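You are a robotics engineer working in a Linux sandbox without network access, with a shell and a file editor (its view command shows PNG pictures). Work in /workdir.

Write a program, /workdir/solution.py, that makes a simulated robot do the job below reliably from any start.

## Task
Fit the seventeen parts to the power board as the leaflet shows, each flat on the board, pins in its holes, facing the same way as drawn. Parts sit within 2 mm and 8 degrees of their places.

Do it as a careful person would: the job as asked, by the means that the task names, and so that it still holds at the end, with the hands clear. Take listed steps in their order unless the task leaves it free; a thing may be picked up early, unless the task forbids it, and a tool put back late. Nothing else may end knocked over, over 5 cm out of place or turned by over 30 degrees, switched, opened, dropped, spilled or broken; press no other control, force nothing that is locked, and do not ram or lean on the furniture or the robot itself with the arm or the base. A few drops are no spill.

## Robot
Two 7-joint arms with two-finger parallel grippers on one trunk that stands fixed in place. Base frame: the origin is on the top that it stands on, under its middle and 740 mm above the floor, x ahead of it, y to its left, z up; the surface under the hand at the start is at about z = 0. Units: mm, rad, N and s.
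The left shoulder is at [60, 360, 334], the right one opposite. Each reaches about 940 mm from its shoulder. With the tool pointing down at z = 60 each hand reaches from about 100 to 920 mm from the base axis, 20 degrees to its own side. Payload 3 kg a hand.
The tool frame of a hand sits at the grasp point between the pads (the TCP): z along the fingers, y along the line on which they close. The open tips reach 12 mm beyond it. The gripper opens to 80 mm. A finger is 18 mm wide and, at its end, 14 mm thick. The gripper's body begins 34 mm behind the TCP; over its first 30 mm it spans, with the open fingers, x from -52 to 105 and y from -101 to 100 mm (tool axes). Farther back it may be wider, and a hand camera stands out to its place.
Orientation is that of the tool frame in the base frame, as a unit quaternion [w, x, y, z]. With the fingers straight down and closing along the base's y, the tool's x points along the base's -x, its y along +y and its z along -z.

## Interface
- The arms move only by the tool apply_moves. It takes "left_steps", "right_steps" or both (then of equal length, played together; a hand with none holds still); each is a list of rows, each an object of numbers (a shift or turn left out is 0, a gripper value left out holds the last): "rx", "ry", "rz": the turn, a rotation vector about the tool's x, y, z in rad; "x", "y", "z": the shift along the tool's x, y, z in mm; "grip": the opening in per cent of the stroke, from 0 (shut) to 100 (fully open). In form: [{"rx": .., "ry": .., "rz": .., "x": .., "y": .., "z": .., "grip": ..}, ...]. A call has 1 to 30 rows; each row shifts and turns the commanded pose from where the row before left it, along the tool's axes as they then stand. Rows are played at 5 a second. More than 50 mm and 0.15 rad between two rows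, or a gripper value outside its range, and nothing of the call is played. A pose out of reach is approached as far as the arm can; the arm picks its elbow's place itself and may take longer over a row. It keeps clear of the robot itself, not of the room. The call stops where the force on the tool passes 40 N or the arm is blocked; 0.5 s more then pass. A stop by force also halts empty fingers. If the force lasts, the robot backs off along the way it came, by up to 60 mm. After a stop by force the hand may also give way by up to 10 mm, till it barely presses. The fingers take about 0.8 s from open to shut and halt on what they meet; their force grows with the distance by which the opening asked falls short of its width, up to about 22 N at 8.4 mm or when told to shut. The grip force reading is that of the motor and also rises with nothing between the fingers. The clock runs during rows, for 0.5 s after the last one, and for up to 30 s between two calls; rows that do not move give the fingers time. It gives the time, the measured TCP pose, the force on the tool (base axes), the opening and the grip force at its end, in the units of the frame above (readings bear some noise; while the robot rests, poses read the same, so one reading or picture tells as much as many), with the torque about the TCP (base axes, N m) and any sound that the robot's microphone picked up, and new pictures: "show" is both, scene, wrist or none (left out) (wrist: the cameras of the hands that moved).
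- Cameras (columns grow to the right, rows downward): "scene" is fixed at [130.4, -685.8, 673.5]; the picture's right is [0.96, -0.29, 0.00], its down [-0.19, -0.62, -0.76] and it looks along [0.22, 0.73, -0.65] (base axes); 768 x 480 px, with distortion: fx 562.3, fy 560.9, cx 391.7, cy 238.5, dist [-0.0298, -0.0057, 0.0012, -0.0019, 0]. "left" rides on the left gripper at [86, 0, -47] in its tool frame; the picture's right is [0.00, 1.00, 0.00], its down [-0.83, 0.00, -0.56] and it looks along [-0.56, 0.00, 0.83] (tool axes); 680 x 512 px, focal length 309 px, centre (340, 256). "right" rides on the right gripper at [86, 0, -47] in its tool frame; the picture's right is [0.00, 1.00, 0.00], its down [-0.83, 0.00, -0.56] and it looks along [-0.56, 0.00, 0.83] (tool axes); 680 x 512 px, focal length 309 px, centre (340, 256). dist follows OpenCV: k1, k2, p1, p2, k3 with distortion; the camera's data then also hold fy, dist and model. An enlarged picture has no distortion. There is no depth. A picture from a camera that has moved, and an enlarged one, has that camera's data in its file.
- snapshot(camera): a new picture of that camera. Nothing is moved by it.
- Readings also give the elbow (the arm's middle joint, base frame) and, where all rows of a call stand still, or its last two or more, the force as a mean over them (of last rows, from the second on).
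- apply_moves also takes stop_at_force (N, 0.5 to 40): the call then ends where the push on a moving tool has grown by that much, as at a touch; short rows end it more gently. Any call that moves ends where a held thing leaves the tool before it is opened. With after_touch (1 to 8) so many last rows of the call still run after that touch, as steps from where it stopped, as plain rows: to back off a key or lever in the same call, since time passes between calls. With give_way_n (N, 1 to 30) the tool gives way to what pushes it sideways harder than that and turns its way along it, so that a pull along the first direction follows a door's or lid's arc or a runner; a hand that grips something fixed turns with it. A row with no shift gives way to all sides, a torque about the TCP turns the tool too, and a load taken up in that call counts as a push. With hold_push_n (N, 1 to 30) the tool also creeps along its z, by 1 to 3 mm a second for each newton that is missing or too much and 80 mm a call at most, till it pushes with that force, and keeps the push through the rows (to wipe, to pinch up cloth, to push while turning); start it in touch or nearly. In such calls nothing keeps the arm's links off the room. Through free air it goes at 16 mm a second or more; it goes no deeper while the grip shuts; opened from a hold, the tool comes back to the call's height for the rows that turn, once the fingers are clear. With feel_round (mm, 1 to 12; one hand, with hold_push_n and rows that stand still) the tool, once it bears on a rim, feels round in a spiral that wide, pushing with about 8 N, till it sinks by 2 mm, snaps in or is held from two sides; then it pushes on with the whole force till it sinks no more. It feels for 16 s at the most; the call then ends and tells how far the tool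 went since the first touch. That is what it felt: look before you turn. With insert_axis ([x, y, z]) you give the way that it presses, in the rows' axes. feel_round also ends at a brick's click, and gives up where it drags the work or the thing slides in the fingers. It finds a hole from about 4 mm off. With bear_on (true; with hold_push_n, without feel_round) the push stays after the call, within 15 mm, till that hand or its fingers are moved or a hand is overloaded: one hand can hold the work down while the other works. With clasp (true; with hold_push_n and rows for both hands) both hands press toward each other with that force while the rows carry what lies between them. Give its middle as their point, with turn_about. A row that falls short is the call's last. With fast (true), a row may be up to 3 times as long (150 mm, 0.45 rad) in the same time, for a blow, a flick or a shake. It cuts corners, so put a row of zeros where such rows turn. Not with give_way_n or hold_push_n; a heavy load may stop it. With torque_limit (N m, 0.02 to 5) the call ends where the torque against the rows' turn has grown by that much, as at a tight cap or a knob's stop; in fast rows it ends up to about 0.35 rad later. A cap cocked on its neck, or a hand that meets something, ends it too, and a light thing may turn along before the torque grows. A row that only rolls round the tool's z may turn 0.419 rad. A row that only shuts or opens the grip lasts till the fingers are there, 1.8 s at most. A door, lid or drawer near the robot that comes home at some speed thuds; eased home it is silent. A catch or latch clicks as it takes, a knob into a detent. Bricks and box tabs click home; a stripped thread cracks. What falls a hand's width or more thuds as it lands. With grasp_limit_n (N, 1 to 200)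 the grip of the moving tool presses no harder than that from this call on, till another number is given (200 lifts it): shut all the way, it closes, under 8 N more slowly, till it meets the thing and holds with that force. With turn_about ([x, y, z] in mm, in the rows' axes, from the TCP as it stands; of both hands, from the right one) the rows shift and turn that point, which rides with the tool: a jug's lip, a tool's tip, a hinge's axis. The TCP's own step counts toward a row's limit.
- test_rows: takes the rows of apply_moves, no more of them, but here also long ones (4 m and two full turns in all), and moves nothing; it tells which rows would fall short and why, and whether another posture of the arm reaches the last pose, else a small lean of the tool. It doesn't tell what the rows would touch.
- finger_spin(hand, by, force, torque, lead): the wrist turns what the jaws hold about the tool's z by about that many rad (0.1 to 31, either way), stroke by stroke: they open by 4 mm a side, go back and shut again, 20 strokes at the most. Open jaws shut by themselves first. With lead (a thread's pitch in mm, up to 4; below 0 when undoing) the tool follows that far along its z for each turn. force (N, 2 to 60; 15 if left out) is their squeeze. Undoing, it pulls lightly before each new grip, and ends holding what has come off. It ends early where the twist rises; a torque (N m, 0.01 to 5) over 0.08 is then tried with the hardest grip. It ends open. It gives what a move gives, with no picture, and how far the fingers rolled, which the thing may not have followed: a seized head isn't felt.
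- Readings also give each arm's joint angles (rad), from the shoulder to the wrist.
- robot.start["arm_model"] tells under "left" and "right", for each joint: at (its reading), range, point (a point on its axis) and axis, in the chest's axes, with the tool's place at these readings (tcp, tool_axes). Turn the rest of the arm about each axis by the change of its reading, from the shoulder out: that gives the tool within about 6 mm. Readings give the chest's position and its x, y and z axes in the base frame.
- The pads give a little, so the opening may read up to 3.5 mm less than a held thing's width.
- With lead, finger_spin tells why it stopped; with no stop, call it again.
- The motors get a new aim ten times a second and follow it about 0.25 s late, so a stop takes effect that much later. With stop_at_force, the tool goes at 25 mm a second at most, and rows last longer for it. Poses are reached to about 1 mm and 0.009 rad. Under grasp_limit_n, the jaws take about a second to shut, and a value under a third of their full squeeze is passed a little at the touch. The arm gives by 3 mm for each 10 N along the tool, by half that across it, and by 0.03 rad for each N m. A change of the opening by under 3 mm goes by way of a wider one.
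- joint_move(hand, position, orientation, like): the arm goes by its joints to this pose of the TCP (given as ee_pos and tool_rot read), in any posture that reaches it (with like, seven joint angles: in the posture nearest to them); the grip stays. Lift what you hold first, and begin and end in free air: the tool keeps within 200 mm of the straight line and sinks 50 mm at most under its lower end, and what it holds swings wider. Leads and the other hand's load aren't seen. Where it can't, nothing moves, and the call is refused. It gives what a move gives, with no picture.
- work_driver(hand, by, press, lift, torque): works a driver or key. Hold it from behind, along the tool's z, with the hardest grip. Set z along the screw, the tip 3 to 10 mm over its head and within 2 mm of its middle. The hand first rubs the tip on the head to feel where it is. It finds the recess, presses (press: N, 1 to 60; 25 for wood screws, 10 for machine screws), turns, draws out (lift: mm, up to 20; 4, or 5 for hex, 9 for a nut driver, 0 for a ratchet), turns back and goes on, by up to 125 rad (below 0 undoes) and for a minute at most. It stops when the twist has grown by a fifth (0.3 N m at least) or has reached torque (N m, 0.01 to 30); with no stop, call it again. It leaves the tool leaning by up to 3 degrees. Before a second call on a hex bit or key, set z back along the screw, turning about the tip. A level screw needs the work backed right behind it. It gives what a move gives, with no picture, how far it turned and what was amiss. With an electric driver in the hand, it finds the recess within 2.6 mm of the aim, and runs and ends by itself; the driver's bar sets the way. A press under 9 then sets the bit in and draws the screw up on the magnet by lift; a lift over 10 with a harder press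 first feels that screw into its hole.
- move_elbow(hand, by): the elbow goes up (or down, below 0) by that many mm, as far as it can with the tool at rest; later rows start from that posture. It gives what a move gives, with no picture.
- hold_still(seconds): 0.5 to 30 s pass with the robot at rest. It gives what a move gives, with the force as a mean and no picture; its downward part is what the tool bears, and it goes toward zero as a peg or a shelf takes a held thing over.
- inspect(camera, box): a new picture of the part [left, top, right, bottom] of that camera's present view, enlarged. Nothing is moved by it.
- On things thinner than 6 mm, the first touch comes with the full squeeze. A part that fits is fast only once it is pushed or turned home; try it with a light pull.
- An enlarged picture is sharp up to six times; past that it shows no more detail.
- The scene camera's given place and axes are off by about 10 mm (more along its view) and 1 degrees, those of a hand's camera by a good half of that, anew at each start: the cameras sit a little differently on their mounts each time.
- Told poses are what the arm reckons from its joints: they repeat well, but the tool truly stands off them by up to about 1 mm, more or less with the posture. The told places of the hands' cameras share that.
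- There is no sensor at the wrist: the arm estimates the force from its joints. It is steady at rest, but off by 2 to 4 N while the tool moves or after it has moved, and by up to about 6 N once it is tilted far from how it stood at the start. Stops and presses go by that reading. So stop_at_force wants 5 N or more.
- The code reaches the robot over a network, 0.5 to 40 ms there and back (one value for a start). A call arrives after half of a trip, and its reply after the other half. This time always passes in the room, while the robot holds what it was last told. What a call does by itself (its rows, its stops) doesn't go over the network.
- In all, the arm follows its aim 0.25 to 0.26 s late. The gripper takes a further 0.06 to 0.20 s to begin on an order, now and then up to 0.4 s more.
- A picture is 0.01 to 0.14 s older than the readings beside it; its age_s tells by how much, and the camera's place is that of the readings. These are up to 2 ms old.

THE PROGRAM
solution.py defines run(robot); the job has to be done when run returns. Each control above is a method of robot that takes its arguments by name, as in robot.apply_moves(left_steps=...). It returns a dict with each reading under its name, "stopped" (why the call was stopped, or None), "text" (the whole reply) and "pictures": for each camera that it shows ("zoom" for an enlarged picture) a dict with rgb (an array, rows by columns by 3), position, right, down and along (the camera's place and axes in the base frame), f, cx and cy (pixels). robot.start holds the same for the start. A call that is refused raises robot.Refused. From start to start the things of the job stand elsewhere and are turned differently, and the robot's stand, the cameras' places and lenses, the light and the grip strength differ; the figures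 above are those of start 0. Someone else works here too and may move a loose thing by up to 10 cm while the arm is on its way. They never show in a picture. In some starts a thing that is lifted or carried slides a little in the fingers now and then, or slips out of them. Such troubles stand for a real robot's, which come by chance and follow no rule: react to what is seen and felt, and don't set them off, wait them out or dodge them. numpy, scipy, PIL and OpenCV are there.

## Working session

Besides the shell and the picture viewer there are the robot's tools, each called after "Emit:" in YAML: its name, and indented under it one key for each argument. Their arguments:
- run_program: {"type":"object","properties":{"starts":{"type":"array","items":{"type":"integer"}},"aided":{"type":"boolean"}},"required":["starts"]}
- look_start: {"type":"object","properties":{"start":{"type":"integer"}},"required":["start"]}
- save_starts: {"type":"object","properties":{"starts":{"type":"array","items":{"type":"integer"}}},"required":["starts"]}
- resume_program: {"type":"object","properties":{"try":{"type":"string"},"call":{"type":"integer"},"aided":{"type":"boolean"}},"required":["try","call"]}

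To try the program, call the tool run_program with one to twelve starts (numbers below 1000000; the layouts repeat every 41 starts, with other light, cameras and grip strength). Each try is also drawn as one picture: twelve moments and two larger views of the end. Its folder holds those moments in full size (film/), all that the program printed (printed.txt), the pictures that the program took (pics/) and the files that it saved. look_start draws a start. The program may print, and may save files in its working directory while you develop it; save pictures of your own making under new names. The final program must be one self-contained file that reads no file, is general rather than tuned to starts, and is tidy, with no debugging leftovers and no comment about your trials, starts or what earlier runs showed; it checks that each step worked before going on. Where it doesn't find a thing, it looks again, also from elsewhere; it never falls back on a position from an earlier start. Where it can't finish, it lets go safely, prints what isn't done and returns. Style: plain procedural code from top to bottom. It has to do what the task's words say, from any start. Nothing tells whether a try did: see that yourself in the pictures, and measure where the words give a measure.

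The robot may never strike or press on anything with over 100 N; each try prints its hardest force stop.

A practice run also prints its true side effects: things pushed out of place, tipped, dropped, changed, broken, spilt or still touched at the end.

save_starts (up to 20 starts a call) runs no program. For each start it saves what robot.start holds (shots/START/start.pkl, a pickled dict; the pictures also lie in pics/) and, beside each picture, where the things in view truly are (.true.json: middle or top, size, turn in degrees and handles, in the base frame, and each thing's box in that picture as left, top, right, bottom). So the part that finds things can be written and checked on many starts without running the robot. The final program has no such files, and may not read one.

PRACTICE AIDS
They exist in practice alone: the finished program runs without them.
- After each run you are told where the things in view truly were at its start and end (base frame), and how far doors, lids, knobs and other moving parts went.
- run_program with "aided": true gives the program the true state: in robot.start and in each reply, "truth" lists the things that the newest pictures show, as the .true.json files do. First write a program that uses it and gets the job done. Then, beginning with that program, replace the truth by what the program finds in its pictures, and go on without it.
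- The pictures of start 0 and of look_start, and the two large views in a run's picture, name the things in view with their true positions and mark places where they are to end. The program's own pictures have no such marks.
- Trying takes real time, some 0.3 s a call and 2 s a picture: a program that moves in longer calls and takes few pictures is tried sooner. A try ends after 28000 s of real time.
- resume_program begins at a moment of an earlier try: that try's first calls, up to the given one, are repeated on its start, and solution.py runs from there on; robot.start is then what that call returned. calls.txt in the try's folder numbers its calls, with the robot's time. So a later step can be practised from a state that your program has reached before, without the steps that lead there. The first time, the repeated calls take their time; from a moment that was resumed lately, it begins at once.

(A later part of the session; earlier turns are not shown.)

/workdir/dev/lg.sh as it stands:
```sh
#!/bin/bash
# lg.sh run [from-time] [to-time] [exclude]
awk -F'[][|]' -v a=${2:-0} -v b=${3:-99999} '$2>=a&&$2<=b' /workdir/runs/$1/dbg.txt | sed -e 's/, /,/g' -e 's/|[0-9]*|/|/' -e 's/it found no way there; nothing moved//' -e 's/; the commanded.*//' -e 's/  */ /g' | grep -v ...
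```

View /tmp/m.png

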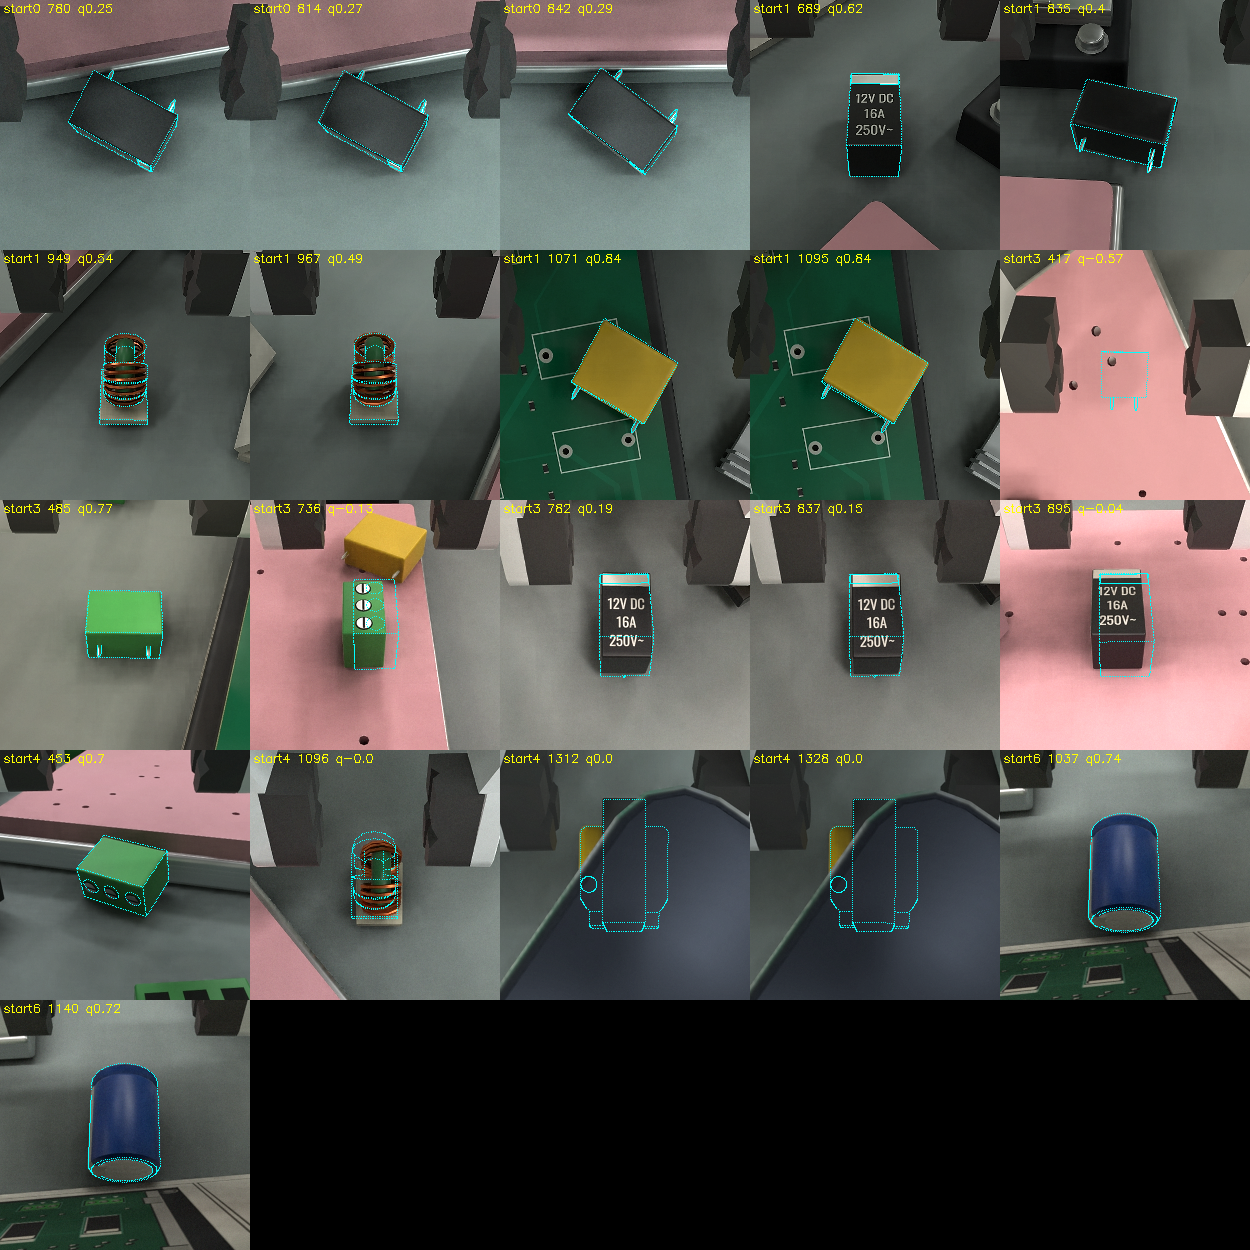

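```bash
cd /workdir; for r in 022_start1:675:690 022_start1:938:968 022_start3:470:486 022_start6:1022:1038 022_start6:1120:1141 022_start0:762:781 022_start4:435:454 022_start1:1055:1072; do IFS=: read a b c <<< $r; echo $r; dev/lg.sh $a $b $c 'look_again|-- move' 330; done
```

```text
022_start1:675:690
[677|139] examine True l relay[361,231,13]t1y-138 q0.75 l111 moved [1.0,4.0] ERR[0.1,-0.2,-0.7]t1y-1
[683|140] touch_down [ 0.6 -0.7 3.7] F[-0.1,1.0,0.5] stop
[689|143] pick_up False #538 BOARD c3.8 w15/16 t-0,1>-0 l0 q[0.62] w29.5
022_start1:938:968
[938|195] examine True l choke[386,-223,17]t2y-61 q0.55 l177 moved [1.0,2.0] ERR[-0.8,-0.2,-0.2]t2y0
[942|196] SHORT 744 left [7.68,0.05] [ 386.4 -222.9 42.7] [1.04,0.75,0.03,1.74,-0.1,0.61,-3.06] []
[944|196] touch_down [-2. -3.1 27.3] F[0.3,-1.5,-0.6] stop
[949|198] pick_up False #740 BOARD c1.9 w13/16 t2,0>-0 l0 q[0.54] w30.2
[954|200] examine True l choke[386,-223,17]t1y119 q0.52 l168 moved [0.0,1.0] ERR[-0.8,-0.0,-0.4]t1y-0
[962|201] SHORT 758 left [6.56,0.03] [ 386.2 -223.4 42.5] [1.1,0.76,-0.03,1.71,-0.03,0.66,0.03] []
[962|201] touch_down [-2.1 -2.9 26.4] F[-0.5,-0.1,-2.4] stop
[967|203] pick_up False #754 BOARD c2.6 w13/16 t0,1>-0 l0 q[0.49] w30.2
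022_start3:470:486
[472|103] examine True r termin[209,-4,7]t91y-163 q0.77 l34 moved [0.0,1.0] ERR[-0.3,-0.1,-0.3]t1y-1
[480|104] touch_down [0.2 0.1 6.6] F[-1.0,-1.1,2.0] stop
[485|106] pick_up False #351 lay2 c17.0 w23/23 t1,-0>0 q[0.77] w30.4
022_start6:1022:1038
[1025|208] examine True l can ca[444,-159,11]t90y-95 q0.79 l31 moved [1.0,8.0] ERR[0.4,0.3,-0.1]t-0y172
[1032|209] touch_down [-0.2 -0.9 5.4] F[-1.5,-1.5,2.2] stop
[1037|212] pick_up False #800 lay2 c16.4 w22/22 t11,0>11 q[0.74] w35.8
022_start6:1120:1141
[1128|229] examine True l can ca[444,-159,11]t90y82 q0.78 l15 moved [2.0,7.0] ERR[0.3,0.2,-0.2]t-0y-11
[1134|230] touch_down [-0.5 -1.2 3.9] F[-1.8,-0.8,0.8] stop
[1140|233] pick_up False #884 lay2 c16.3 w22/22 t11,0>11 q[0.72] w35.8
022_start0:762:781
[764|168] examine True l relay[218,309,9]t99y-42 q0.59 l24 moved [1.0,1.0] ERR[-0.8,0.5,-0.3]t0y-4
[780|172] pick_up False #623 lay2 c19.0 w29/34 t34,0>34 q[0.25] w45.8
022_start4:435:454
[440|91] holes_seen 17
[449|92] find_pad l 182 [-4.4,-0.9,0.0,-0.0,0.0,-1.7]
[453|94] pick_up False #298 BOARD c14.2 w23/30 t-22,0>56 l-12 q[0.7] w33.8
022_start1:1055:1072
[1071|226] pick_up False #834 BOARD c10.9 w26/34 t45,-0>-36 l9 q[0.84] w47.3
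```

```bash
cd /workdir; wc -l src/*; cat src/00_head* src/10_geom* src/20_arm*
```

```text
    59 src/00_head.py
    92 src/10_geom.py
   349 src/20_arm.py
   166 src/30_models.py
   362 src/40_vision.py
   222 src/50_look.py
   143 src/55_find.py
   347 src/60_plan.py
   269 src/70_handle.py
    62 src/80_run.py
  2071 total
"""Fits the seventeen parts to the power board in the leaflet's order.

The hand cameras find the board, the foam pads, the leaflet and the parts by matching small solid models to the
pictures. A part that does not stand on its pins is first stood up on a foam pad. It is then lined up over its holes
by sight, pressed home and checked. Lengths are in mm, angles in rad, and a pose is a 4 x 4 matrix in the base frame.
"""
import functools
import itertools
from types import SimpleNamespace

import cv2
import numpy as np
from scipy.optimize import least_squares
from scipy.sparse.csgraph import dijkstra
from scipy.spatial import ConvexHull
from scipy.spatial.transform import Rotation

DEGREE = np.pi / 180
HANDS = ("left", "right")
SIDE = {"left": 1, "right": -1}

# The leaflet's steps: the kind of part and its place on the board. A fitted part's axes are those of the board.
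STEPS = [
    [("buzzer", 58, 0), ("white socket", 95, -29), ("red socket", 95, -58)],
    [("terminal block", -92, -52), ("terminal block", -16, -52), ("terminal block", -54, -52)],
    [("relay", -92, -3), ("relay", -54, -3), ("relay", -16, -3)],
    [("choke", 22, -3), ("film capacitor", 22, -48), ("film capacitor", 54, -48)],
    [("transformer", 22, 46), ("can capacitor", 97, 9), ("can capacitor", 75, 49)],
    [("heat sink", -88, 48), ("heat sink", -34, 48)],
]
PLACES = [place for step in STEPS for place in step]
# The places for which each of the two foam pads has holes.
KITS = [
    [("heat sink", -47.1, 52.4), ("heat sink", 4.9, 52.4), ("transformer", 54.8, 50.4), ("relay", -51.2, 0.4),
     ("relay", -9.2, 0.4), ("relay", 32.8, 0.4), *[("terminal block", x, -51.6) for x in (-49.3, -4.3, 40.7)]],
    [("can capacitor", -48.4, 50.4), ("can capacitor", 1.6, 50.4), ("choke", 49.6, 50.4), ("buzzer", 39.6, 0.4),
     ("film capacitor", -50.4, 0.4), ("film capacitor", -10.4, 0.4), ("white socket", -40.3, -51.6),
     ("red socket", 14.7, -51.6)],
]
PINS = {
    "buzzer": [(-5, 0), (5, 0)],
    "white socket": [(-8, 0), (8, 0)],
    "red socket": [(-4, 0), (4, 0)],
    "terminal block": [(-7.5, 0), (7.5, 0)],
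    "relay": [(0, -11), (-3.75, 11), (3.75, 11)],
    "choke": [(-7.5, -5), (7.5, -5), (-7.5, 5), (7.5, 5)],
    "film capacitor": [(0, -11), (0, 11)],
    "transformer": [(-12, -9), (12, -9), (-6, 9), (6, 9)],
    "can capacitor": [(0, -5), (0, 5)],
    "heat sink": [(-12.5, 0), (12.5, 0)],
}
PIN_LENGTH = 4.5
BOARD_TOP = 24.0
FOAM_TOP = 18.0

# What the program knows at present: filled in by run().
cell = SimpleNamespace()


# ---------------------------------------------------------------- geometry

def frame(place=(0, 0, 0), turn=(0, 0, 0)):
    """Poses from places and rotation vectors."""
    place, turn = np.broadcast_arrays(np.asarray(place, float), np.asarray(turn, float))
    poses = np.zeros(place.shape[:-1] + (4, 4))
    poses[..., :3, :3] = Rotation.from_rotvec(turn.reshape(-1, 3).copy()).as_matrix().reshape(place.shape + (3,))
    poses[..., :3, 3] = place
    poses[..., 3, 3] = 1
    return poses


def spin(axis, angles):
    """Turns about the x (0), y (1) or z (2) axis."""
    return frame(turn=np.multiply.outer(angles, np.eye(3)[axis]))


def inverse(poses):
    return np.linalg.inv(poses)


def apply(poses, points):
    """The points, given in the axes of each pose, in the outer axes."""
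    points = np.asarray(points)
    if points.ndim == 1:
        return poses[..., :3, :3] @ points + poses[..., :3, 3]
    return points @ poses[..., :3, :3].swapaxes(-1, -2) + poses[..., None, :3, 3]


def length(vectors):
    return np.linalg.norm(vectors, axis=-1)


def unit(vectors):
    return vectors / np.maximum(length(vectors), 1e-9)[..., None]


def turn_of(pose):
    return Rotation.from_matrix(pose[..., :3, :3]).as_rotvec()


def apart(first, second):
    """The distance and the angle between poses."""
    trace = (first[..., :3, :3] * second[..., :3, :3]).sum((-1, -2))
    return length(first[..., :3, 3] - second[..., :3, 3]), np.arccos(np.clip((trace - 1) / 2, -1, 1))


def grid(*values):
    """Every combination of the given values, one in a row."""
    return np.array(list(itertools.product(*values)), float)


def box(xs, ys, zs, pose=np.eye(4), margin=0.0):
    """A box that spans the given ranges in the axes of the pose and is rounded outward by the margin."""
    spans = np.array([xs, ys, zs], float)
    return pose @ frame(spans.mean(1)), np.abs(spans[:, 1] - spans[:, 0]) / 2, margin


def stacked(boxes):
    return [np.array(column) for column in zip(*boxes)]


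def point_gaps(points, boxes):
    """The distance from each point to each box."""
    poses, halves, margins = stacked(boxes)
    into = inverse(poses)
    beyond = [np.maximum(np.abs(points @ into[:, axis, :3].T + into[:, axis, 3]) - halves[:, axis], 0) for axis in range(3)]
    return np.sqrt(sum(np.square(beyond))) - margins


def box_gaps(poses, riders, boxes, far=30.0):
    """For each pose, the least gap between the boxes that ride with it and each of the fixed boxes."""
    own, own_halves, own_margins = stacked(riders)
    fixed, halves, margins = stacked(boxes)
    moved = poses[:, None] @ own
    rough = point_gaps(moved[..., :3, 3].reshape(-1, 3), boxes).reshape(len(poses), len(riders), len(boxes))
    at, rider, other = np.nonzero(rough - (length(own_halves) + own_margins)[:, None] < far)
    relative = inverse(fixed)[other] @ moved[at, rider]
    spans = halves[other] + np.einsum("nij,nj->ni", np.abs(relative[:, :3, :3]), own_halves[rider])
    near = (np.abs(relative[:, :3, 3]) - spans).max(1) - margins[other] - own_margins[rider] < far
    at, rider, other, relative = at[near], rider[near], other[near], relative[near]
    turned = relative[:, :3, :3].swapaxes(1, 2)
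    plain = np.broadcast_to(np.eye(3), turned.shape)
    crossed = unit(np.cross(plain[:, :, None], turned[:, None]).reshape(-1, 9, 3) + 1e-7)
    axes = np.concatenate([plain, turned, crossed], 1)
    spans = np.abs(axes) @ halves[other, :, None] + np.abs(axes @ relative[:, :3, :3]) @ own_halves[rider, :, None]
    parted = (np.abs(axes @ relative[:, :3, 3:]) - spans).max((1, 2), initial=-np.inf)
    gaps = np.full((len(poses), len(boxes)), far)
    np.minimum.at(gaps, (at, other), parted - margins[other] - own_margins[rider])
    return gaps


# ---------------------------------------------------------------- the arms

# For each joint, its place in the axes of the link before it and the axis that it turns about.
CHAIN = [((0, 0, 0), 2), ((0, 0, 0), 1), ((0, 0, 316), 2), ((82.5, 0, 0), 1), ((-82.5, 0, 384), 2), ((0, 0, 0), 1),
         ((-88, 0, 207.1), 2)]
JOINT_LOW = np.array([-2.862, -1.728, -2.862, 0.105, -2.862, -0.576, -3.648])
JOINT_HIGH = np.array([2.862, 1.728, 2.862, 3.037, 2.862, 3.124, 2.077])
PARKED = np.array([-0.7, -0.6, 0.0, 2.1, 0.0, 1.64, -0.7])
SWIVELS = np.radians(np.arange(-180, 180, 3))
# Balls round the right arm, whose mirror image the left one is: the link, the place in its axes and the radius.
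ARM_BALLS = np.array([(2, 0, 0, -45, 68), (3, 0, 55, 0, 62), (3, 0, -55, 0, 62), (3, -60, 0, 60, 75),
                      (4, 0, 0, -260, 62), (4, 0, 0, -190, 65), (4, 0, 60, -120, 50), (4, 0, 85, -55, 45),
                      (4, 0, 75, 0, 58), (4, 0, 0, 0, 58), (5, -88, 0, -25, 56), (5, -88, 0, 35, 50)], float)
FINGERS_DOWN = np.diag([-1.0, 1.0, -1.0, 1.0])
CAMERA_MOUNT = frame((86, 0, -48), Rotation.from_euler("xyz", (-34.2, 0, 90), degrees=True).as_rotvec())
FULL_OPENING = 80.0
PAD_HALF_WIDTH, PAD_BACK, PAD_TIP = 9.0, -7.0, 12.0


def joint_senses(hand):
    return np.array([-SIDE[hand] if axis == 2 else 1 for _, axis in CHAIN])


def links(hand, joints):
    """The poses of the seven links; the last one is the tool's."""
    angles = np.asarray(joints, float) * joint_senses(hand)
    pose, poses = frame((60, 360 * SIDE[hand], 334)), []
    for index, (place, axis) in enumerate(CHAIN):
        one, two = (axis + 1) % 3, (axis + 2) % 3
        step = np.zeros(angles.shape[:-1] + (4, 4))
        step[..., one, one] = step[..., two, two] = np.cos(angles[..., index])
        step[..., two, one] = np.sin(angles[..., index])
        step[..., one, two] = -step[..., two, one]
        step[..., axis, axis] = step[..., 3, 3] = 1
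        step[..., :3, 3] = place
        pose = pose @ step
        poses.append(pose)
    return np.stack(poses, -3)


def joint_room(joints):
    return np.minimum(joints - JOINT_LOW, JOINT_HIGH - joints)


def in_range(joints):
    middle = (JOINT_LOW + JOINT_HIGH) / 2
    return (joints - middle + np.pi) % (2 * np.pi) - np.pi + middle


def solve_near(hand, goals, joints):
    """Joint angles for the tool poses, near the given ones, and which of them are good."""
    for _ in range(7):
        poses = links(hand, joints)
        tip = poses[:, 6]
        axes = np.stack([poses[:, i, :3, axis] for i, (_, axis) in enumerate(CHAIN)], 1) * joint_senses(hand)[:, None]
        rates = np.concatenate([np.cross(axes, tip[:, None, :3, 3] - poses[:, :, :3, 3]) / 300, axes], 2)
        error = np.hstack([(goals - tip)[:, :3, 3] / 300, turn_of(goals[:, :3, :3] @ tip[:, :3, :3].swapaxes(1, 2))])
        change = (rates @ np.linalg.solve(rates.swapaxes(1, 2) @ rates + 0.002 * np.eye(6), error[..., None]))[..., 0]
        joints = joints + change / np.maximum(np.abs(change).max(1, keepdims=True) / 0.5, 1)
    return joints, (length(error) < 0.01) & (joint_room(joints).min(1) > 0.05)


def solve_all(hand, goals):
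    """For each tool pose, the joint angles with the wrist in steps all round the tool's axis; NaN where there are none."""
    x, y, z = apply(inverse(goals), (60, 360 * SIDE[hand], 334)).T[..., None]
    roll = SWIVELS - np.arctan2(y, x)
    # The shoulder's place from the wrist: in the axes of the link after the wrist, then in those of the forearm.
    x, y, z = np.hypot(x, y) * np.cos(SWIVELS) - 88, np.hypot(x, y) * np.sin(SWIVELS), z + 207.1
    upper, fore = complex(316, 82.5), complex(384, 82.5)
    with np.errstate(invalid="ignore"):
        bend = np.arccos((x ** 2 + y ** 2 + z ** 2 - abs(upper) ** 2 - abs(fore) ** 2) / abs(2 * upper * fore))
        bend += np.angle(upper * fore)
        back = -upper * np.exp(-1j * bend) - fore.conjugate()
        twist = np.arcsin(-y / back.imag)
    twist = np.stack([twist, np.pi - twist])
    pitch = np.arctan2(back.imag * np.cos(twist), back.real) - np.arctan2(x, z)
    joints = in_range(np.stack(np.broadcast_arrays(0, 0, 0, bend, twist, pitch, roll), -1) * joint_senses(hand))
    branch, goal, swivel = np.nonzero(joint_room(joints).min(-1) > 0)
    turns = goals[goal, :3, :3] @ links(hand, joints[branch, goal, swivel])[:, 6, :3, :3].swapaxes(1, 2)
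    found = np.full((len(goals), 2, 2, len(SWIVELS), 7), np.nan)
    for index, sign in enumerate((1, -1)):
        shoulder = np.c_[np.arctan2(sign * turns[:, 1, 2], sign * turns[:, 0, 2]),
                         sign * np.arccos(np.clip(turns[:, 2, 2], -1, 1)),
                         np.arctan2(sign * turns[:, 2, 1], -sign * turns[:, 2, 0])] * joint_senses(hand)[:3]
        found[goal, index, branch, swivel] = np.c_[shoulder, joints[branch, goal, swivel, 3:]]
    return found.reshape(len(goals), -1, 7)


def finger_boxes(opening, width=None):
    """Boxes round both fingers in the tool's axes, over their way from the opening to the width."""
    outer, inner = opening / 2, (opening if width is None else width) / 2
    boxes = []
    for side in spin(2, [0, np.pi]):
        slant = side @ frame((0, outer + 12.8, -14.7), (36 * DEGREE, 0, 0))
        boxes += [box((-PAD_HALF_WIDTH, PAD_HALF_WIDTH), (inner, outer + 14.3), (PAD_BACK, PAD_TIP), side),
                  box((-10, 10), (-6, 6), (-12, 8), slant, 0.5),
                  box((-11, 11), (outer + 10.5, outer + 25.5), (-35, -22), side, 1.0)]
    return boxes


def hand_boxes(opening, width=None):
    """Boxes round the fingers, the gripper's body and the camera in the tool's axes."""
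    stalk = frame((91.5, 0, -66.5), (0, -34 * DEGREE, 0))
    return finger_boxes(opening, width) + [
        box((-18, 18), (-103, 103), (-62, -35.5), margin=4.0), box((-30, 30), (-103, 103), (-105, -55), margin=5.0),
        box((-52, -30), (-16, 16), (-82, -44.5), margin=2.5), box((-75, 12), (-12.5, 12.5), (-12, 12), stalk, 2.5),
        box((-25, 25), (-75, 75), (-140, -120), margin=25.0)]


def arm_gaps(hand, joints, boxes):
    """The least gap between the arm's links and the boxes, for each set of joint angles."""
    poses = links(hand, joints)[:, ARM_BALLS[:, 0].astype(int)]
    centres = (poses[..., :3, :3] @ (ARM_BALLS[:, 1:4] * (1, -SIDE[hand], 1))[..., None])[..., 0] + poses[..., :3, 3]
    return (point_gaps(centres, boxes).min(-1) - ARM_BALLS[:, 4]).min(-1)


def furniture():
    """Boxes round the table, the wall behind it, the stand, the arms' feet and the room that the arms leave them."""
    boxes = [box((-400, 1200), (-1500, 1500), (-100, 0)), box((cell.wall, 1200), (-1500, 1500), (0, 2000)),
             box((-30, 30), (-30, 30), (0, 28), margin=22.0), box((-110, 73), (-27, 27), (90, 108), margin=3.0),
             box((-15, 15), (-15, 15), (0, 1500), margin=12.0)]
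    for hand in HANDS:
        foot = frame((60, 360 * SIDE[hand], 0))
        boxes += [box((-80, 0), (-4, 4), (0, 40), foot, 74.0), box((-150, -20), (-95, 95), (0, 25), foot),
                  box((0, 0), (0, 0), (0, 334), foot, 66.0), box((0, 0), (0, 0), (0, 334), foot, 100.0),
                  box((0, 0), (0, 0), (300, 350), foot, 133.0)]
    return boxes


def all_but(*exempt):
    return [thing for thing in cell.fixtures + cell.parts if not any(thing is other for other in exempt)]


def obstacles(*exempt):
    """Boxes round all that is known to be there, but for the given things."""
    return furniture() + cell.unknown + [(thing.pose @ pose, half, margin + thing.doubt)
                                         for thing in all_but(*exempt) for pose, half, margin in BOUNDS[thing.kind]]


def postures(hand, goals, boxes, before=None):
    """For each tool pose, the best joint angles that keep the arm clear, and their cost; infinite where none do."""
    before = joints_of(hand) if before is None else before
    found = solve_all(hand, goals)
    unchecked = np.isfinite(found[..., 0])
    joints, costs = found[unchecked], np.full(unchecked.shape, np.inf)
    strain = np.where(joint_room(joints) > 0.07, 25 * np.maximum(0.35 - joint_room(joints), 0) ** 2, np.inf).sum(1)
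    # The arm is sure to find its way only while the shoulder and the wrist are not turned over.
    overturn = np.minimum(np.maximum(np.abs(joints[:, :5:2]) - 1.5, 0) * (3, 10, 50), 13).sum(1)
    costs[unchecked] = (strain + overturn + 0.5 * np.abs(joints - before).max(1) + 0.6 * np.abs(joints[:, 4])
                        + 8 * np.maximum(1.15 - joints[:, 3], 0))
    for ranked in np.argsort(costs, 1).T:
        best = np.where(unchecked, np.inf, costs).min(1)
        open_goals = np.nonzero(costs[np.arange(len(goals)), ranked] < best)[0]
        if not len(open_goals):
            break
        at = open_goals, ranked[open_goals]
        gaps = arm_gaps(hand, found[at], boxes)
        costs[at] += np.where((gaps > 15) & (found[at][:, 3] > 0.65), 0.1 * np.maximum(32 - gaps, 0), np.inf)
        unchecked[at] = False
    joints, costs = found[np.arange(len(goals)), costs.argmin(1)], costs.min(1)
    for distance, angle in (apart(goals, pose) for pose in cell.barred[hand]):
        costs += 12 * np.exp(-(distance / 60) ** 2 - (angle / 0.6) ** 2)
    other_foot = length(apply(goals, (0, 0, -60))[:, :2] - (60, -360 * SIDE[hand]))
    return joints, costs + np.maximum(270 - other_foot, 0) / 8


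# ---------------------------------------------------------------- moving

def tool(hand):
    """The tool's pose as it was last read."""
    w, x, y, z = cell.reading[hand + "_tool_rot"]
    return frame(cell.reading[hand + "_ee_pos"], Rotation.from_quat((x, y, z, w)).as_rotvec())


def joints_of(hand):
    return np.array(cell.reading[hand + "_joint angles"], float)


def width_of(hand):
    return cell.reading[hand + "_grip_width"]


def settle(hand, goal):
    """Notes what the arm is now aiming at, and tells whether it got to the goal."""
    distance, angle = apart(tool(hand), goal)
    arrived = not cell.reading["stopped"] and distance < 4 and angle < 0.04
    cell.aim[hand] = goal if arrived else tool(hand)
    return arrived


def rows_between(start, goal, step):
    turn, shift = turn_of(inverse(start) @ goal), goal[:3, 3] - start[:3, 3]
    count = int(min(np.ceil(max(length(shift) / step, length(turn) / 0.12, 1)), 30))
    rows = []
    for index in range(count):
        axes = (start @ frame(turn=turn * index / count))[:3, :3]
        rows.append(dict(zip(("x", "y", "z", "rx", "ry", "rz"), (np.r_[shift @ axes, turn] / count).tolist())))
    return rows


def slide(hand, goal, step=35.0, **options):
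    """Moves the tool in a straight line, and tells whether it got there."""
    cell.reading = cell.robot.apply_moves(**{hand + "_steps": rows_between(cell.aim[hand], goal, step)}, **options)
    return settle(hand, goal)


def set_grip(hand, opening):
    row = {"grip": float(np.clip(100 * opening / FULL_OPENING, 0, 100))}
    cell.reading = cell.robot.apply_moves(**{hand + "_steps": [row]})
    settle(hand, cell.aim[hand])


def clearances(hand, joints):
    """The least gap round the arm, the hand and what it holds in each posture."""
    load = cell.load[hand]
    boxes, riders = obstacles(load), hand_boxes(width_of(hand))
    if load is not None:
        riders += [(load.in_hand @ pose, half, 4.0) for pose, half, _ in BOUNDS[load.kind]]
    return np.minimum(box_gaps(links(hand, joints)[:, 6], riders, boxes).min(1), arm_gaps(hand, joints, boxes) + 3)


def is_clear(hand, start, end, slack=0.0):
    """Whether the straight way between two postures keeps off everything, or draws away from it at its ends."""
    swing = np.abs(end - start).max()
    share = np.linspace(0, 1, int(swing / 0.07) + 6)
    gaps = clearances(hand, start + share[:, None] * (end - start))
    needed = np.minimum(gaps[0] + 15 * swing * share, gaps[-1] + 15 * swing * (1 - share)) - 2
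    return np.all(gaps > np.minimum(needed, 16) - slack)


def low_way(hand, end):
    """Postures a short way apart, in which the tool keeps near the straight line and no higher than it needs to."""
    start = joints_of(hand)
    first, last = links(hand, [start, end])[:, 6, :3, 3]
    share = np.linspace(0, 1, int(max(length(last - first) / 75, np.abs(end - start).max() / 0.6)) + 2)[:, None]
    joints, line = start + share * (end - start), first + share * (last - first)
    least = min(*clearances(hand, [start, end]), 18) - 2
    for rise, bulge in itertools.product((0, 25, 50, 90, 150), (0, 0.5, 1)):
        goals = links(hand, joints)[:, 6]
        goals[:, :3, 3] = line + (goals[:, :3, 3] - line) * (bulge, bulge, 0) + (0, 0, rise)
        way, good = solve_near(hand, goals, joints)
        way = [start, *way, end] if rise else list(way)
        if good.all() and clearances(hand, way).min() > least and all(is_clear(hand, *leg) for leg in zip(way, way[1:])):
            return way[1:]
    return None


def shortest_way(hand, nodes):
    """The quickest clear way from the first of the postures to the second, by way of any others."""
    times, clear = np.abs(nodes[:, None] - nodes).max(2) + 0.5, set()
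    for _ in range(400):
        totals, previous = dijkstra(times, indices=1, return_predecessors=True)
        if totals[0] == np.inf:
            break
        route = [0]
        while route[-1] != 1:
            leg = route[-1], previous[route[-1]]
            if leg not in clear and not is_clear(hand, *nodes[list(leg)]):
                times[leg] = times[leg[::-1]] = 0
                break
            clear.add(leg)
            route.append(leg[1])
        else:
            return list(nodes[route[1:]])
    return None


def explore(hand, ends):
    """Postures that lead from one end to the other, found by growing a tree of short clear legs from each."""
    trees, least = [[[end]] for end in ends], min(*clearances(hand, ends), 16) - 3
    low, high = np.min([*ends, PARKED], 0) - 0.7, np.max([*ends, PARKED], 0) + 0.7
    for _ in range(3000):
        own, other = sorted(trees, key=len)
        aim = np.clip(cell.random.uniform(low, high), JOINT_LOW + 0.07, JOINT_HIGH - 0.07)
        route = min(own, key=lambda route: length(route[-1] - aim))
        step = route[-1] + cell.random.uniform(0.1, 0.4) * unit((aim - route[-1]) * cell.random.random(7) ** 2)
        if clearances(hand, [step])[0] > least and is_clear(hand, route[-1], step):
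            own.append(route + [step])
            meeting = min(other, key=lambda route: length(route[-1] - step))
            if is_clear(hand, step, meeting[-1]):
                return own[-1][1:] + meeting[1:]
    return []


def find_way(hand, end):
    """Postures to pass, so that the hand and what it holds get to the end without touching anything."""
    ends = np.array([joints_of(hand), end])
    poses = links(hand, ends)[:, 6]
    outward = unit((poses[:, :3, 3] - (60, 360 * SIDE[hand], 0)) * (1, 1, 0))
    lifts = [frame(outward * out + (0, 0, up)) @ poses for out, up in ((0, 70), (0, 200), (60, 50), (160, 200))]
    lifted, good = solve_near(hand, np.concatenate(lifts), np.tile(ends, (len(lifts), 1)))
    headings = [*np.clip(ends[:, 0] + 0.6 * ends[:, 2], -1.2, 0.9), 0.0]
    stops = np.array([*lifted[good], *[(heading, -0.45, 0, 2.15, 0, 1.45, roll) for heading in headings for roll in ends[:, 6]]])
    stops = stops[(clearances(hand, stops) > 14) & (stops[:, 3] > 1)]
    return shortest_way(hand, np.r_[ends, stops]) or shortest_way(hand, np.array([*ends, *explore(hand, ends)]))


def swing_to(hand, end):
    """Goes straight to a posture by the joints, in stages where the tool would stray far from a straight line."""
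    share = np.linspace(0, 1, 9)[:, None]
    joints = joints_of(hand) + share * (end - joints_of(hand))
    poses = links(hand, joints)[:, 6]
    path = poses[:, :3, 3]
    strays = length(path - path[0] - share * (path[-1] - path[0])).max() > 160
    if not strays and path[:, 2].min() > min(path[0, 2], path[-1, 2]) - 35:
        x, y, z, w = Rotation.from_matrix(poses[-1, :3, :3]).as_quat().tolist()
        try:
            cell.reading = cell.robot.joint_move(hand=hand, position=path[-1].tolist(), orientation=[w, x, y, z],
                                                 like=end.tolist())
            return settle(hand, poses[-1])
        except cell.robot.Refused:
            if np.abs(end - joints[0]).max() < 0.7:
                return slide(hand, poses[-1], 20)
    return swing_to(hand, joints[4]) and is_clear(hand, joints_of(hand), end, 6) and swing_to(hand, end)


def travel(hand, end):
    """Takes the arm to a posture through free air, low and slowly if it holds a part; tells whether it got there."""
    for _ in range(2):
        way = cell.load[hand] and low_way(hand, end) or find_way(hand, end)
        if way and all(is_clear(hand, joints_of(hand), posture, 6) and swing_to(hand, posture) for posture in way):
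            return True
        if way and cell.reading["stopped"]:
            return False
    cell.barred[hand].append(links(hand, end)[6])
    return False


def park(hand):
    return apart(tool(hand), links(hand, PARKED)[6])[0] < 10 or travel(hand, PARKED)


def go(hand, end):
    """Takes the other arm out of the way and this one to a posture, where it is let come to rest."""
    arrived = park(HANDS[1 - HANDS.index(hand)]) and travel(hand, end)
    if arrived:
        cell.reading = cell.robot.hold_still(seconds=0.5)
    return arrived


def draw_back(hand):
    """Lifts the hand over all that stands on the table and brings it in toward its shoulder."""
    goal = cell.aim[hand].copy()
    goal[2, 3] = max(goal[2, 3], 430)
    slide(hand, goal)
    outward = np.r_[goal[:2, 3] - (60, 360 * SIDE[hand]), 0]
    slide(hand, frame(unit(outward) * 400 - outward) @ goal)
```

```bash
cd /workdir; cat src/70_handle*
```

```text
# ---------------------------------------------------------------- handling the parts

def touch_down(hand, goal, step=5.0):
    """Moves the tool slowly to the goal, stopping at a touch; tells how far short of it the tool ends."""
    slide(hand, goal, step, stop_at_force=7)
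    return apart(tool(hand), goal)[0]


def hover(hand, goal, part, before):
    """Takes the tool through free air to a pose near the part's work."""
    joints, effort = postures(hand, goal[None], obstacles(part), before)
    return bool(np.isfinite(effort[0])) and go(hand, joints[0])


def widest_opening(pose, span, boxes):
    """How far the fingers may open round a part there while they keep about as far off other things as off it."""
    def gaps(margin):
        return box_gaps(np.array([pose, raised(pose, 12)]), finger_boxes(span + 2 * margin), boxes).min(0)

    roomy = [margin for margin in (3, 4, 5.5, 7) if np.all(gaps(margin) > np.minimum(gaps(2.2) - 0.3, 0.6 * margin))]
    return span + 2 * max(roomy, default=2.2)


def glance(hand, part, pose):
    """A fine view of a part near the fingers, taken from where the hand is."""
    point = apply(pose, MIDDLES[part.kind])
    return prepare(take_picture(hand, point, 85), all_but(part), point, 40, 0.3, True)


def holes_seen(hand, pad):
    """How many holes of the pad show as they would if it lay flat, about where it is known to be."""
    return fit_holes(take_picture(hand), pad, (5, 5, 0.1, 1e-4, 1e-4, 0.05))[1] if pad else 0


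def lift_out(hand, pad, holes):
    """Lifts the gripped part and tells whether it came free; where the pad comes up too, sets it down and pries."""
    start, part = cell.aim[hand], cell.load[hand]
    for prying in (True,) if is_stuck(part) else (False, True):
        if prying:
            slide(hand, pried(part, start, width_of(hand))[0], 0.35)
        slide(hand, frame((0, 0, 12)) @ cell.aim[hand], 6)
        slide(hand, frame((0, 0, 40)) @ start, 14)
        if holes < 5 or width_of(hand) < 4 or holes_seen(hand, pad) > holes / 3:
            return True
        touch_down(hand, start)
    return False


def pick_up(hand, part, plan):
    """Grips the part as planned and lifts it; tells whether the hand holds it."""
    way, pick, pad = plan.way, plan.way.held @ plan.grasp, pad_under(part)
    opening = widest_opening(pick, way.span, obstacles(part))
    set_grip(hand, opening)
    if not hover(hand, raised(pick, HOVER), part, way.joints):
        return False
    view = glance(hand, part, part.pose)
    seen = polish(part.kind, part.pose, [view], (0.3, 0.3, 0.1, 0.003, 0.003, 0.01), (4, 3, 2, 1.5, 1))
    shift = apply(seen, MIDDLES[part.kind]) - middle_of(part)
    if quality_of(part.kind, seen, [view]) < 0.2 - 0.05 * tries_at(part) or length(shift) > 3.5:
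        return False
    pick, holes = frame(shift) @ pick, holes_seen(hand, pad)
    slide(hand, raised(pick, 22), 8)
    if touch_down(hand, pick) < min(3 + 2 * tries_at(part), 7):
        if cell.reading["stopped"]:
            slide(hand, raised(tool(hand), 1.2))
        part.in_hand, planned = inverse(tool(hand)) @ pick @ inverse(plan.grasp), inverse(plan.grasp)
        set_grip(hand, 0)
        # A finger that is meant to bear on the pins' tips may pass between them.
        excess = width_of(hand) + 0.8 - way.width
        part.in_hand[1, 3] = planned[1, 3] + planned[1, 2] * excess / 2
        if -3 - PIN_LENGTH * abs(planned[1, 2]) < excess < 3:
            cell.load[hand], part.views = part, []
            if lift_out(hand, pad, holes):
                return still_holds(hand)
            cell.load[hand] = None
        set_grip(hand, max(opening, width_of(hand) + 5))
    slide(hand, raised(pick, 45), 12)
    look_again(middle_of(part))
    return False


def still_holds(hand):
    """Tells whether the part is still between the fingers; if it is not, looks for it."""
    part = cell.load[hand]
    if part is None or width_of(hand) > 4 and not cell.reading["stopped"]:
        return part is not None
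    set_grip(hand, 0)
    if width_of(hand) > 4:
        return True
    cell.load[hand], part.pose = None, frame((*tool(hand)[:2, 3], 0))
    look_again(middle_of(part))
    return False


def held_pose(kind, before, view, down):
    """A part's pose in the fingers as the view shows it, and whether it has slid or turned there."""
    shifts = grid(np.arange(-8, 8.1, 0.5), [0], np.arange(-8, 8.1, 0.5), [0], [0], [0])
    kept = polish(kind, before, [view], (0.25, 0.3, 0.25, 0.002, 0.008, 0.002), (4, 3, 2, 1.5, 1))
    shifted = nudged(kind, before, shifts)
    merits = np.divide(*agreement(kind, shifted, [view], 2))
    downward = unit(shifts[:, :3]) @ unit(down + (0, 0, 1)) > 0.8
    sagged = shifted[np.where(downward, merits - 0.008 * length(shifts), -1).argmax()]
    slid = shifted[(merits - 0.025 * length(shifts)).argmax()]
    turns = grid(range(-8, 9, 2), [0], range(-8, 17, 2), [0], np.radians(range(-30, 31, 6)), [0])
    turned = search(kind, nudged(kind, before, turns), [view], np.array([1.5, 0.5, 1.5, 0, 0.1, 0]), False)[0]
    poses = np.array([kept] + [polish(kind, pose, [view], (shift, 0.3, shift, turn / 4, turn, turn / 4))
                               for pose, shift, turn in ((sagged, 0.4, 0.008), (slid, 0.4, 0.008), (turned, 2.0, 0.1))])
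    # In the hand's shadow the paints may be far off, so the edges alone have to speak for a change as well.
    outlined = SimpleNamespace(**vars(view) | {"evidence": 0 * view.evidence})
    qualities, edges = (np.divide(*agreement(kind, poses, [own], 3)) for own in (view, outlined))
    doubts = (0, 0.03, 0.03, 0.15) + np.minimum(0.03 * mismatch(kind, poses, kept)[0], (0, 0.07, 0.15, 0.15))
    index = np.argmax((qualities - qualities[0] - doubts) * (qualities > 0.22) * (edges > edges[0] + (0, 0, 0.03, 0.03)))
    return poses[index], index > 0


def measure_hold(hand):
    """Finds from a picture how the part sits in the fingers."""
    part = cell.load[hand]
    kind, view = part.kind, glance(hand, part, tool(hand) @ part.in_hand)
    view.tool = np.eye(4)
    part.in_hand, moved = held_pose(kind, part.in_hand, view, -tool(hand)[2, :3])
    part.views = [view] + part.views * (not moved)
    if kind == "buzzer":
        part.in_hand = best_of(kind, part.in_hand @ spin(2, np.radians(np.arange(-90, 90, 3))), part.views)
    elif kind == "can capacitor":
        part.in_hand = rolled_can(part.in_hand, part.views[:3], 25)[0]


def let_go(hand):
    """Opens the fingers as far as there is room, and lifts them off the part."""
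    part, pose = cell.load[hand], tool(hand)
    set_grip(hand, widest_opening(pose, width_of(hand) + 1, obstacles(part)))
    cell.load[hand], part.pose, part.laid = None, pose @ part.in_hand, True
    slide(hand, raised(pose, HOVER), 9)


def set_down(hand, plan):
    """Lays the held part on the foam as planned; tells whether it did."""
    part = cell.load[hand]
    cell.tried.append(plan.release)
    if not hover(hand, raised(plan.release, HOVER), part, plan.joints):
        return False
    slide(hand, raised(plan.release, 22), 8)
    touch_down(hand, plan.release)
    let_go(hand)
    part.pose = lowered(part.kind, levelled(part.kind, part.pose)[None])[0]
    return True


def feel_for_holes(hand):
    """Rubs the held part's pins round on what they stand on till they sink in."""
    cell.reading = cell.robot.apply_moves(**{hand + "_steps": [{"z": 0.0}] * 4}, hold_push_n=8, feel_round=3,
                                          insert_axis=(-tool(hand)[2, :3]).tolist())
    cell.aim[hand] = tool(hand)


def pins_are_in(hand, seat, depth, play):
    """Whether the tips of the held part's pins are at least that deep, and within the play of the seat's holes."""
    part = cell.load[hand]
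    tips = cell.models[part.kind].tips
    found = apply(inverse(seat) @ tool(hand) @ part.in_hand, tips)
    return width_of(hand) > 4 and found[:, 2].max() < -depth and length((found - tips).mean(0)[:2]) < play


def insert(hand, plan):
    """Lines the held part up over its holes and lowers its pins into them; gives the seat if they went in."""
    def goal_for(seat):
        return seat @ leaned(part.kind, inverse(part.in_hand), plan.lean)

    part, plate, seat = cell.load[hand], plan.target.plate, plan.target.seat
    play = 3.5 if plate.kind == "board" else 18
    cell.tried.append(plan.release)
    if not hover(hand, raised(plan.release, HOVER), part, plan.joints):
        return None
    seat = fit_holes(take_picture(hand), plate, (1, 1, 1, 1e-4, 1e-4, 1e-4))[0] @ inverse(plate.pose) @ seat
    for twist in np.radians((0, 0, 10, -10, 20, -20) if part.kind == "buzzer" else (0, 0)):
        if not still_holds(hand):
            break
        measure_hold(hand)
        goal = goal_for(seat @ spin(2, twist))
        if box_gaps(goal[None], hand_boxes(width_of(hand) + 3), obstacles(part)).min() < -0.5:
            break
        depth = -apply(inverse(seat) @ goal @ part.in_hand, cell.models[part.kind].tips)[:, 2].max() / 2
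        if touch_down(hand, frame((0, 0, 7)) @ goal) < 4:
            lag = np.clip((goal - tool(hand))[:2, 3], -1, 1)
            touch_down(hand, frame((*lag, -1.2)) @ goal, 1)
            if not pins_are_in(hand, seat, depth, play):
                feel_for_holes(hand)
            if pins_are_in(hand, seat, depth, play):
                # The tool also gets this low where the part has given way in the fingers.
                measure_hold(hand)
                if pins_are_in(hand, seat, depth / 2, play):
                    dragged = (tool(hand) @ part.in_hand - seat)[:2, 3] * (plate.kind == "pad")
                    return frame((*dragged, 0)) @ seat
        slide(hand, frame((0, 0, 24)) @ tool(hand), 6)
    return None


def press_home(hand, plan, seat):
    """Presses a part whose pins are in its holes flat on the board; one that leans is first let sink upright."""
    part = cell.load[hand]
    if plan.lean:
        set_grip(hand, width_of(hand) + 4.5)
        slide(hand, frame((*(seat @ inverse(part.in_hand) - tool(hand))[:2, 3], 0)) @ tool(hand))
        part.in_hand = inverse(tool(hand)) @ seat
        set_grip(hand, 0)
    slide(hand, frame((0, 0, -3.5)) @ tool(hand), 1, stop_at_force=16)
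    slide(hand, tool(hand))


def is_seated(kind, seat, views):
    """Whether the views show a part of that kind flat in its seat and facing the right way."""
    pose = polish(kind, seat, views, (0.5, 0.5, 0.1 * len(views), 0.02, 0.02, 0.02))
    distance, angle = mismatch(kind, pose, seat)
    quality, turned = (quality_of(kind, pose @ spin(2, turn), views) for turn in (0, np.pi))
    return distance < 2 and angle < 6 * DEGREE and quality > 0.15 and quality > turned - 0.04


def stand_in_holes(hand, plan, place):
    """Stands the held part in the planned holes of the board or the foam; tells whether it was let go there."""
    part, seat, on_board = cell.load[hand], insert(hand, plan), plan.target.plate.kind == "board"
    if seat is None:
        find_pads_near(hand, plan.target.seat[:3, 3])
        return False
    if on_board:
        press_home(hand, plan, seat)
    let_go(hand)
    part.checked = is_seated(part.kind, seat, [glance(hand, part, seat)]) and apart(seat, plan.target.seat)[0] < 5
    part.pose = seat if part.checked else plan.target.seat
    if on_board and part.checked:
        part.place = place
    elif on_board:
        examine(hand, part)
    return True


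def deliver(hand, place):
    """Takes the held part to its place or to the foam; where neither works, lowers it onto what is below it."""
    for attempt in range(6):
        measure_hold(hand)
        plan = plan_end(hand, place if attempt < 2 else None)
        if plan is None:
            break
        if (stand_in_holes(hand, plan, place) if plan.target else set_down(hand, plan)) or not still_holds(hand):
            return
    touch_down(hand, frame((0, 0, -tool(hand)[2, 3])) @ tool(hand))
    let_go(hand)


def move_part(part, place):
    """Takes a part one move nearer to sitting at its place, or to the foam; tells whether there was a way to."""
    plans = {}
    for hand in hands_for(middle_of(part)):
        plans[hand] = plan_move(hand, part, place)
        if plans[hand] and plans[hand].cost < MOVE_COST * (moves_left(part.pose[2, 2]) - 0.3):
            break
    hand = min(plans, key=lambda hand: plans[hand].cost if plans[hand] else np.inf)
    if not part.checked:
        if not examine(hand, part) or part.place:
            return True
        plans[hand] = plan_move(hand, part, place)
    plan, part.checked = plans[hand], False
    if plan and pick_up(hand, part, plan):
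        deliver(hand, place)
    elif plan:
        cell.tried.append(plan.way.held @ plan.grasp)
    return plan is not None
```

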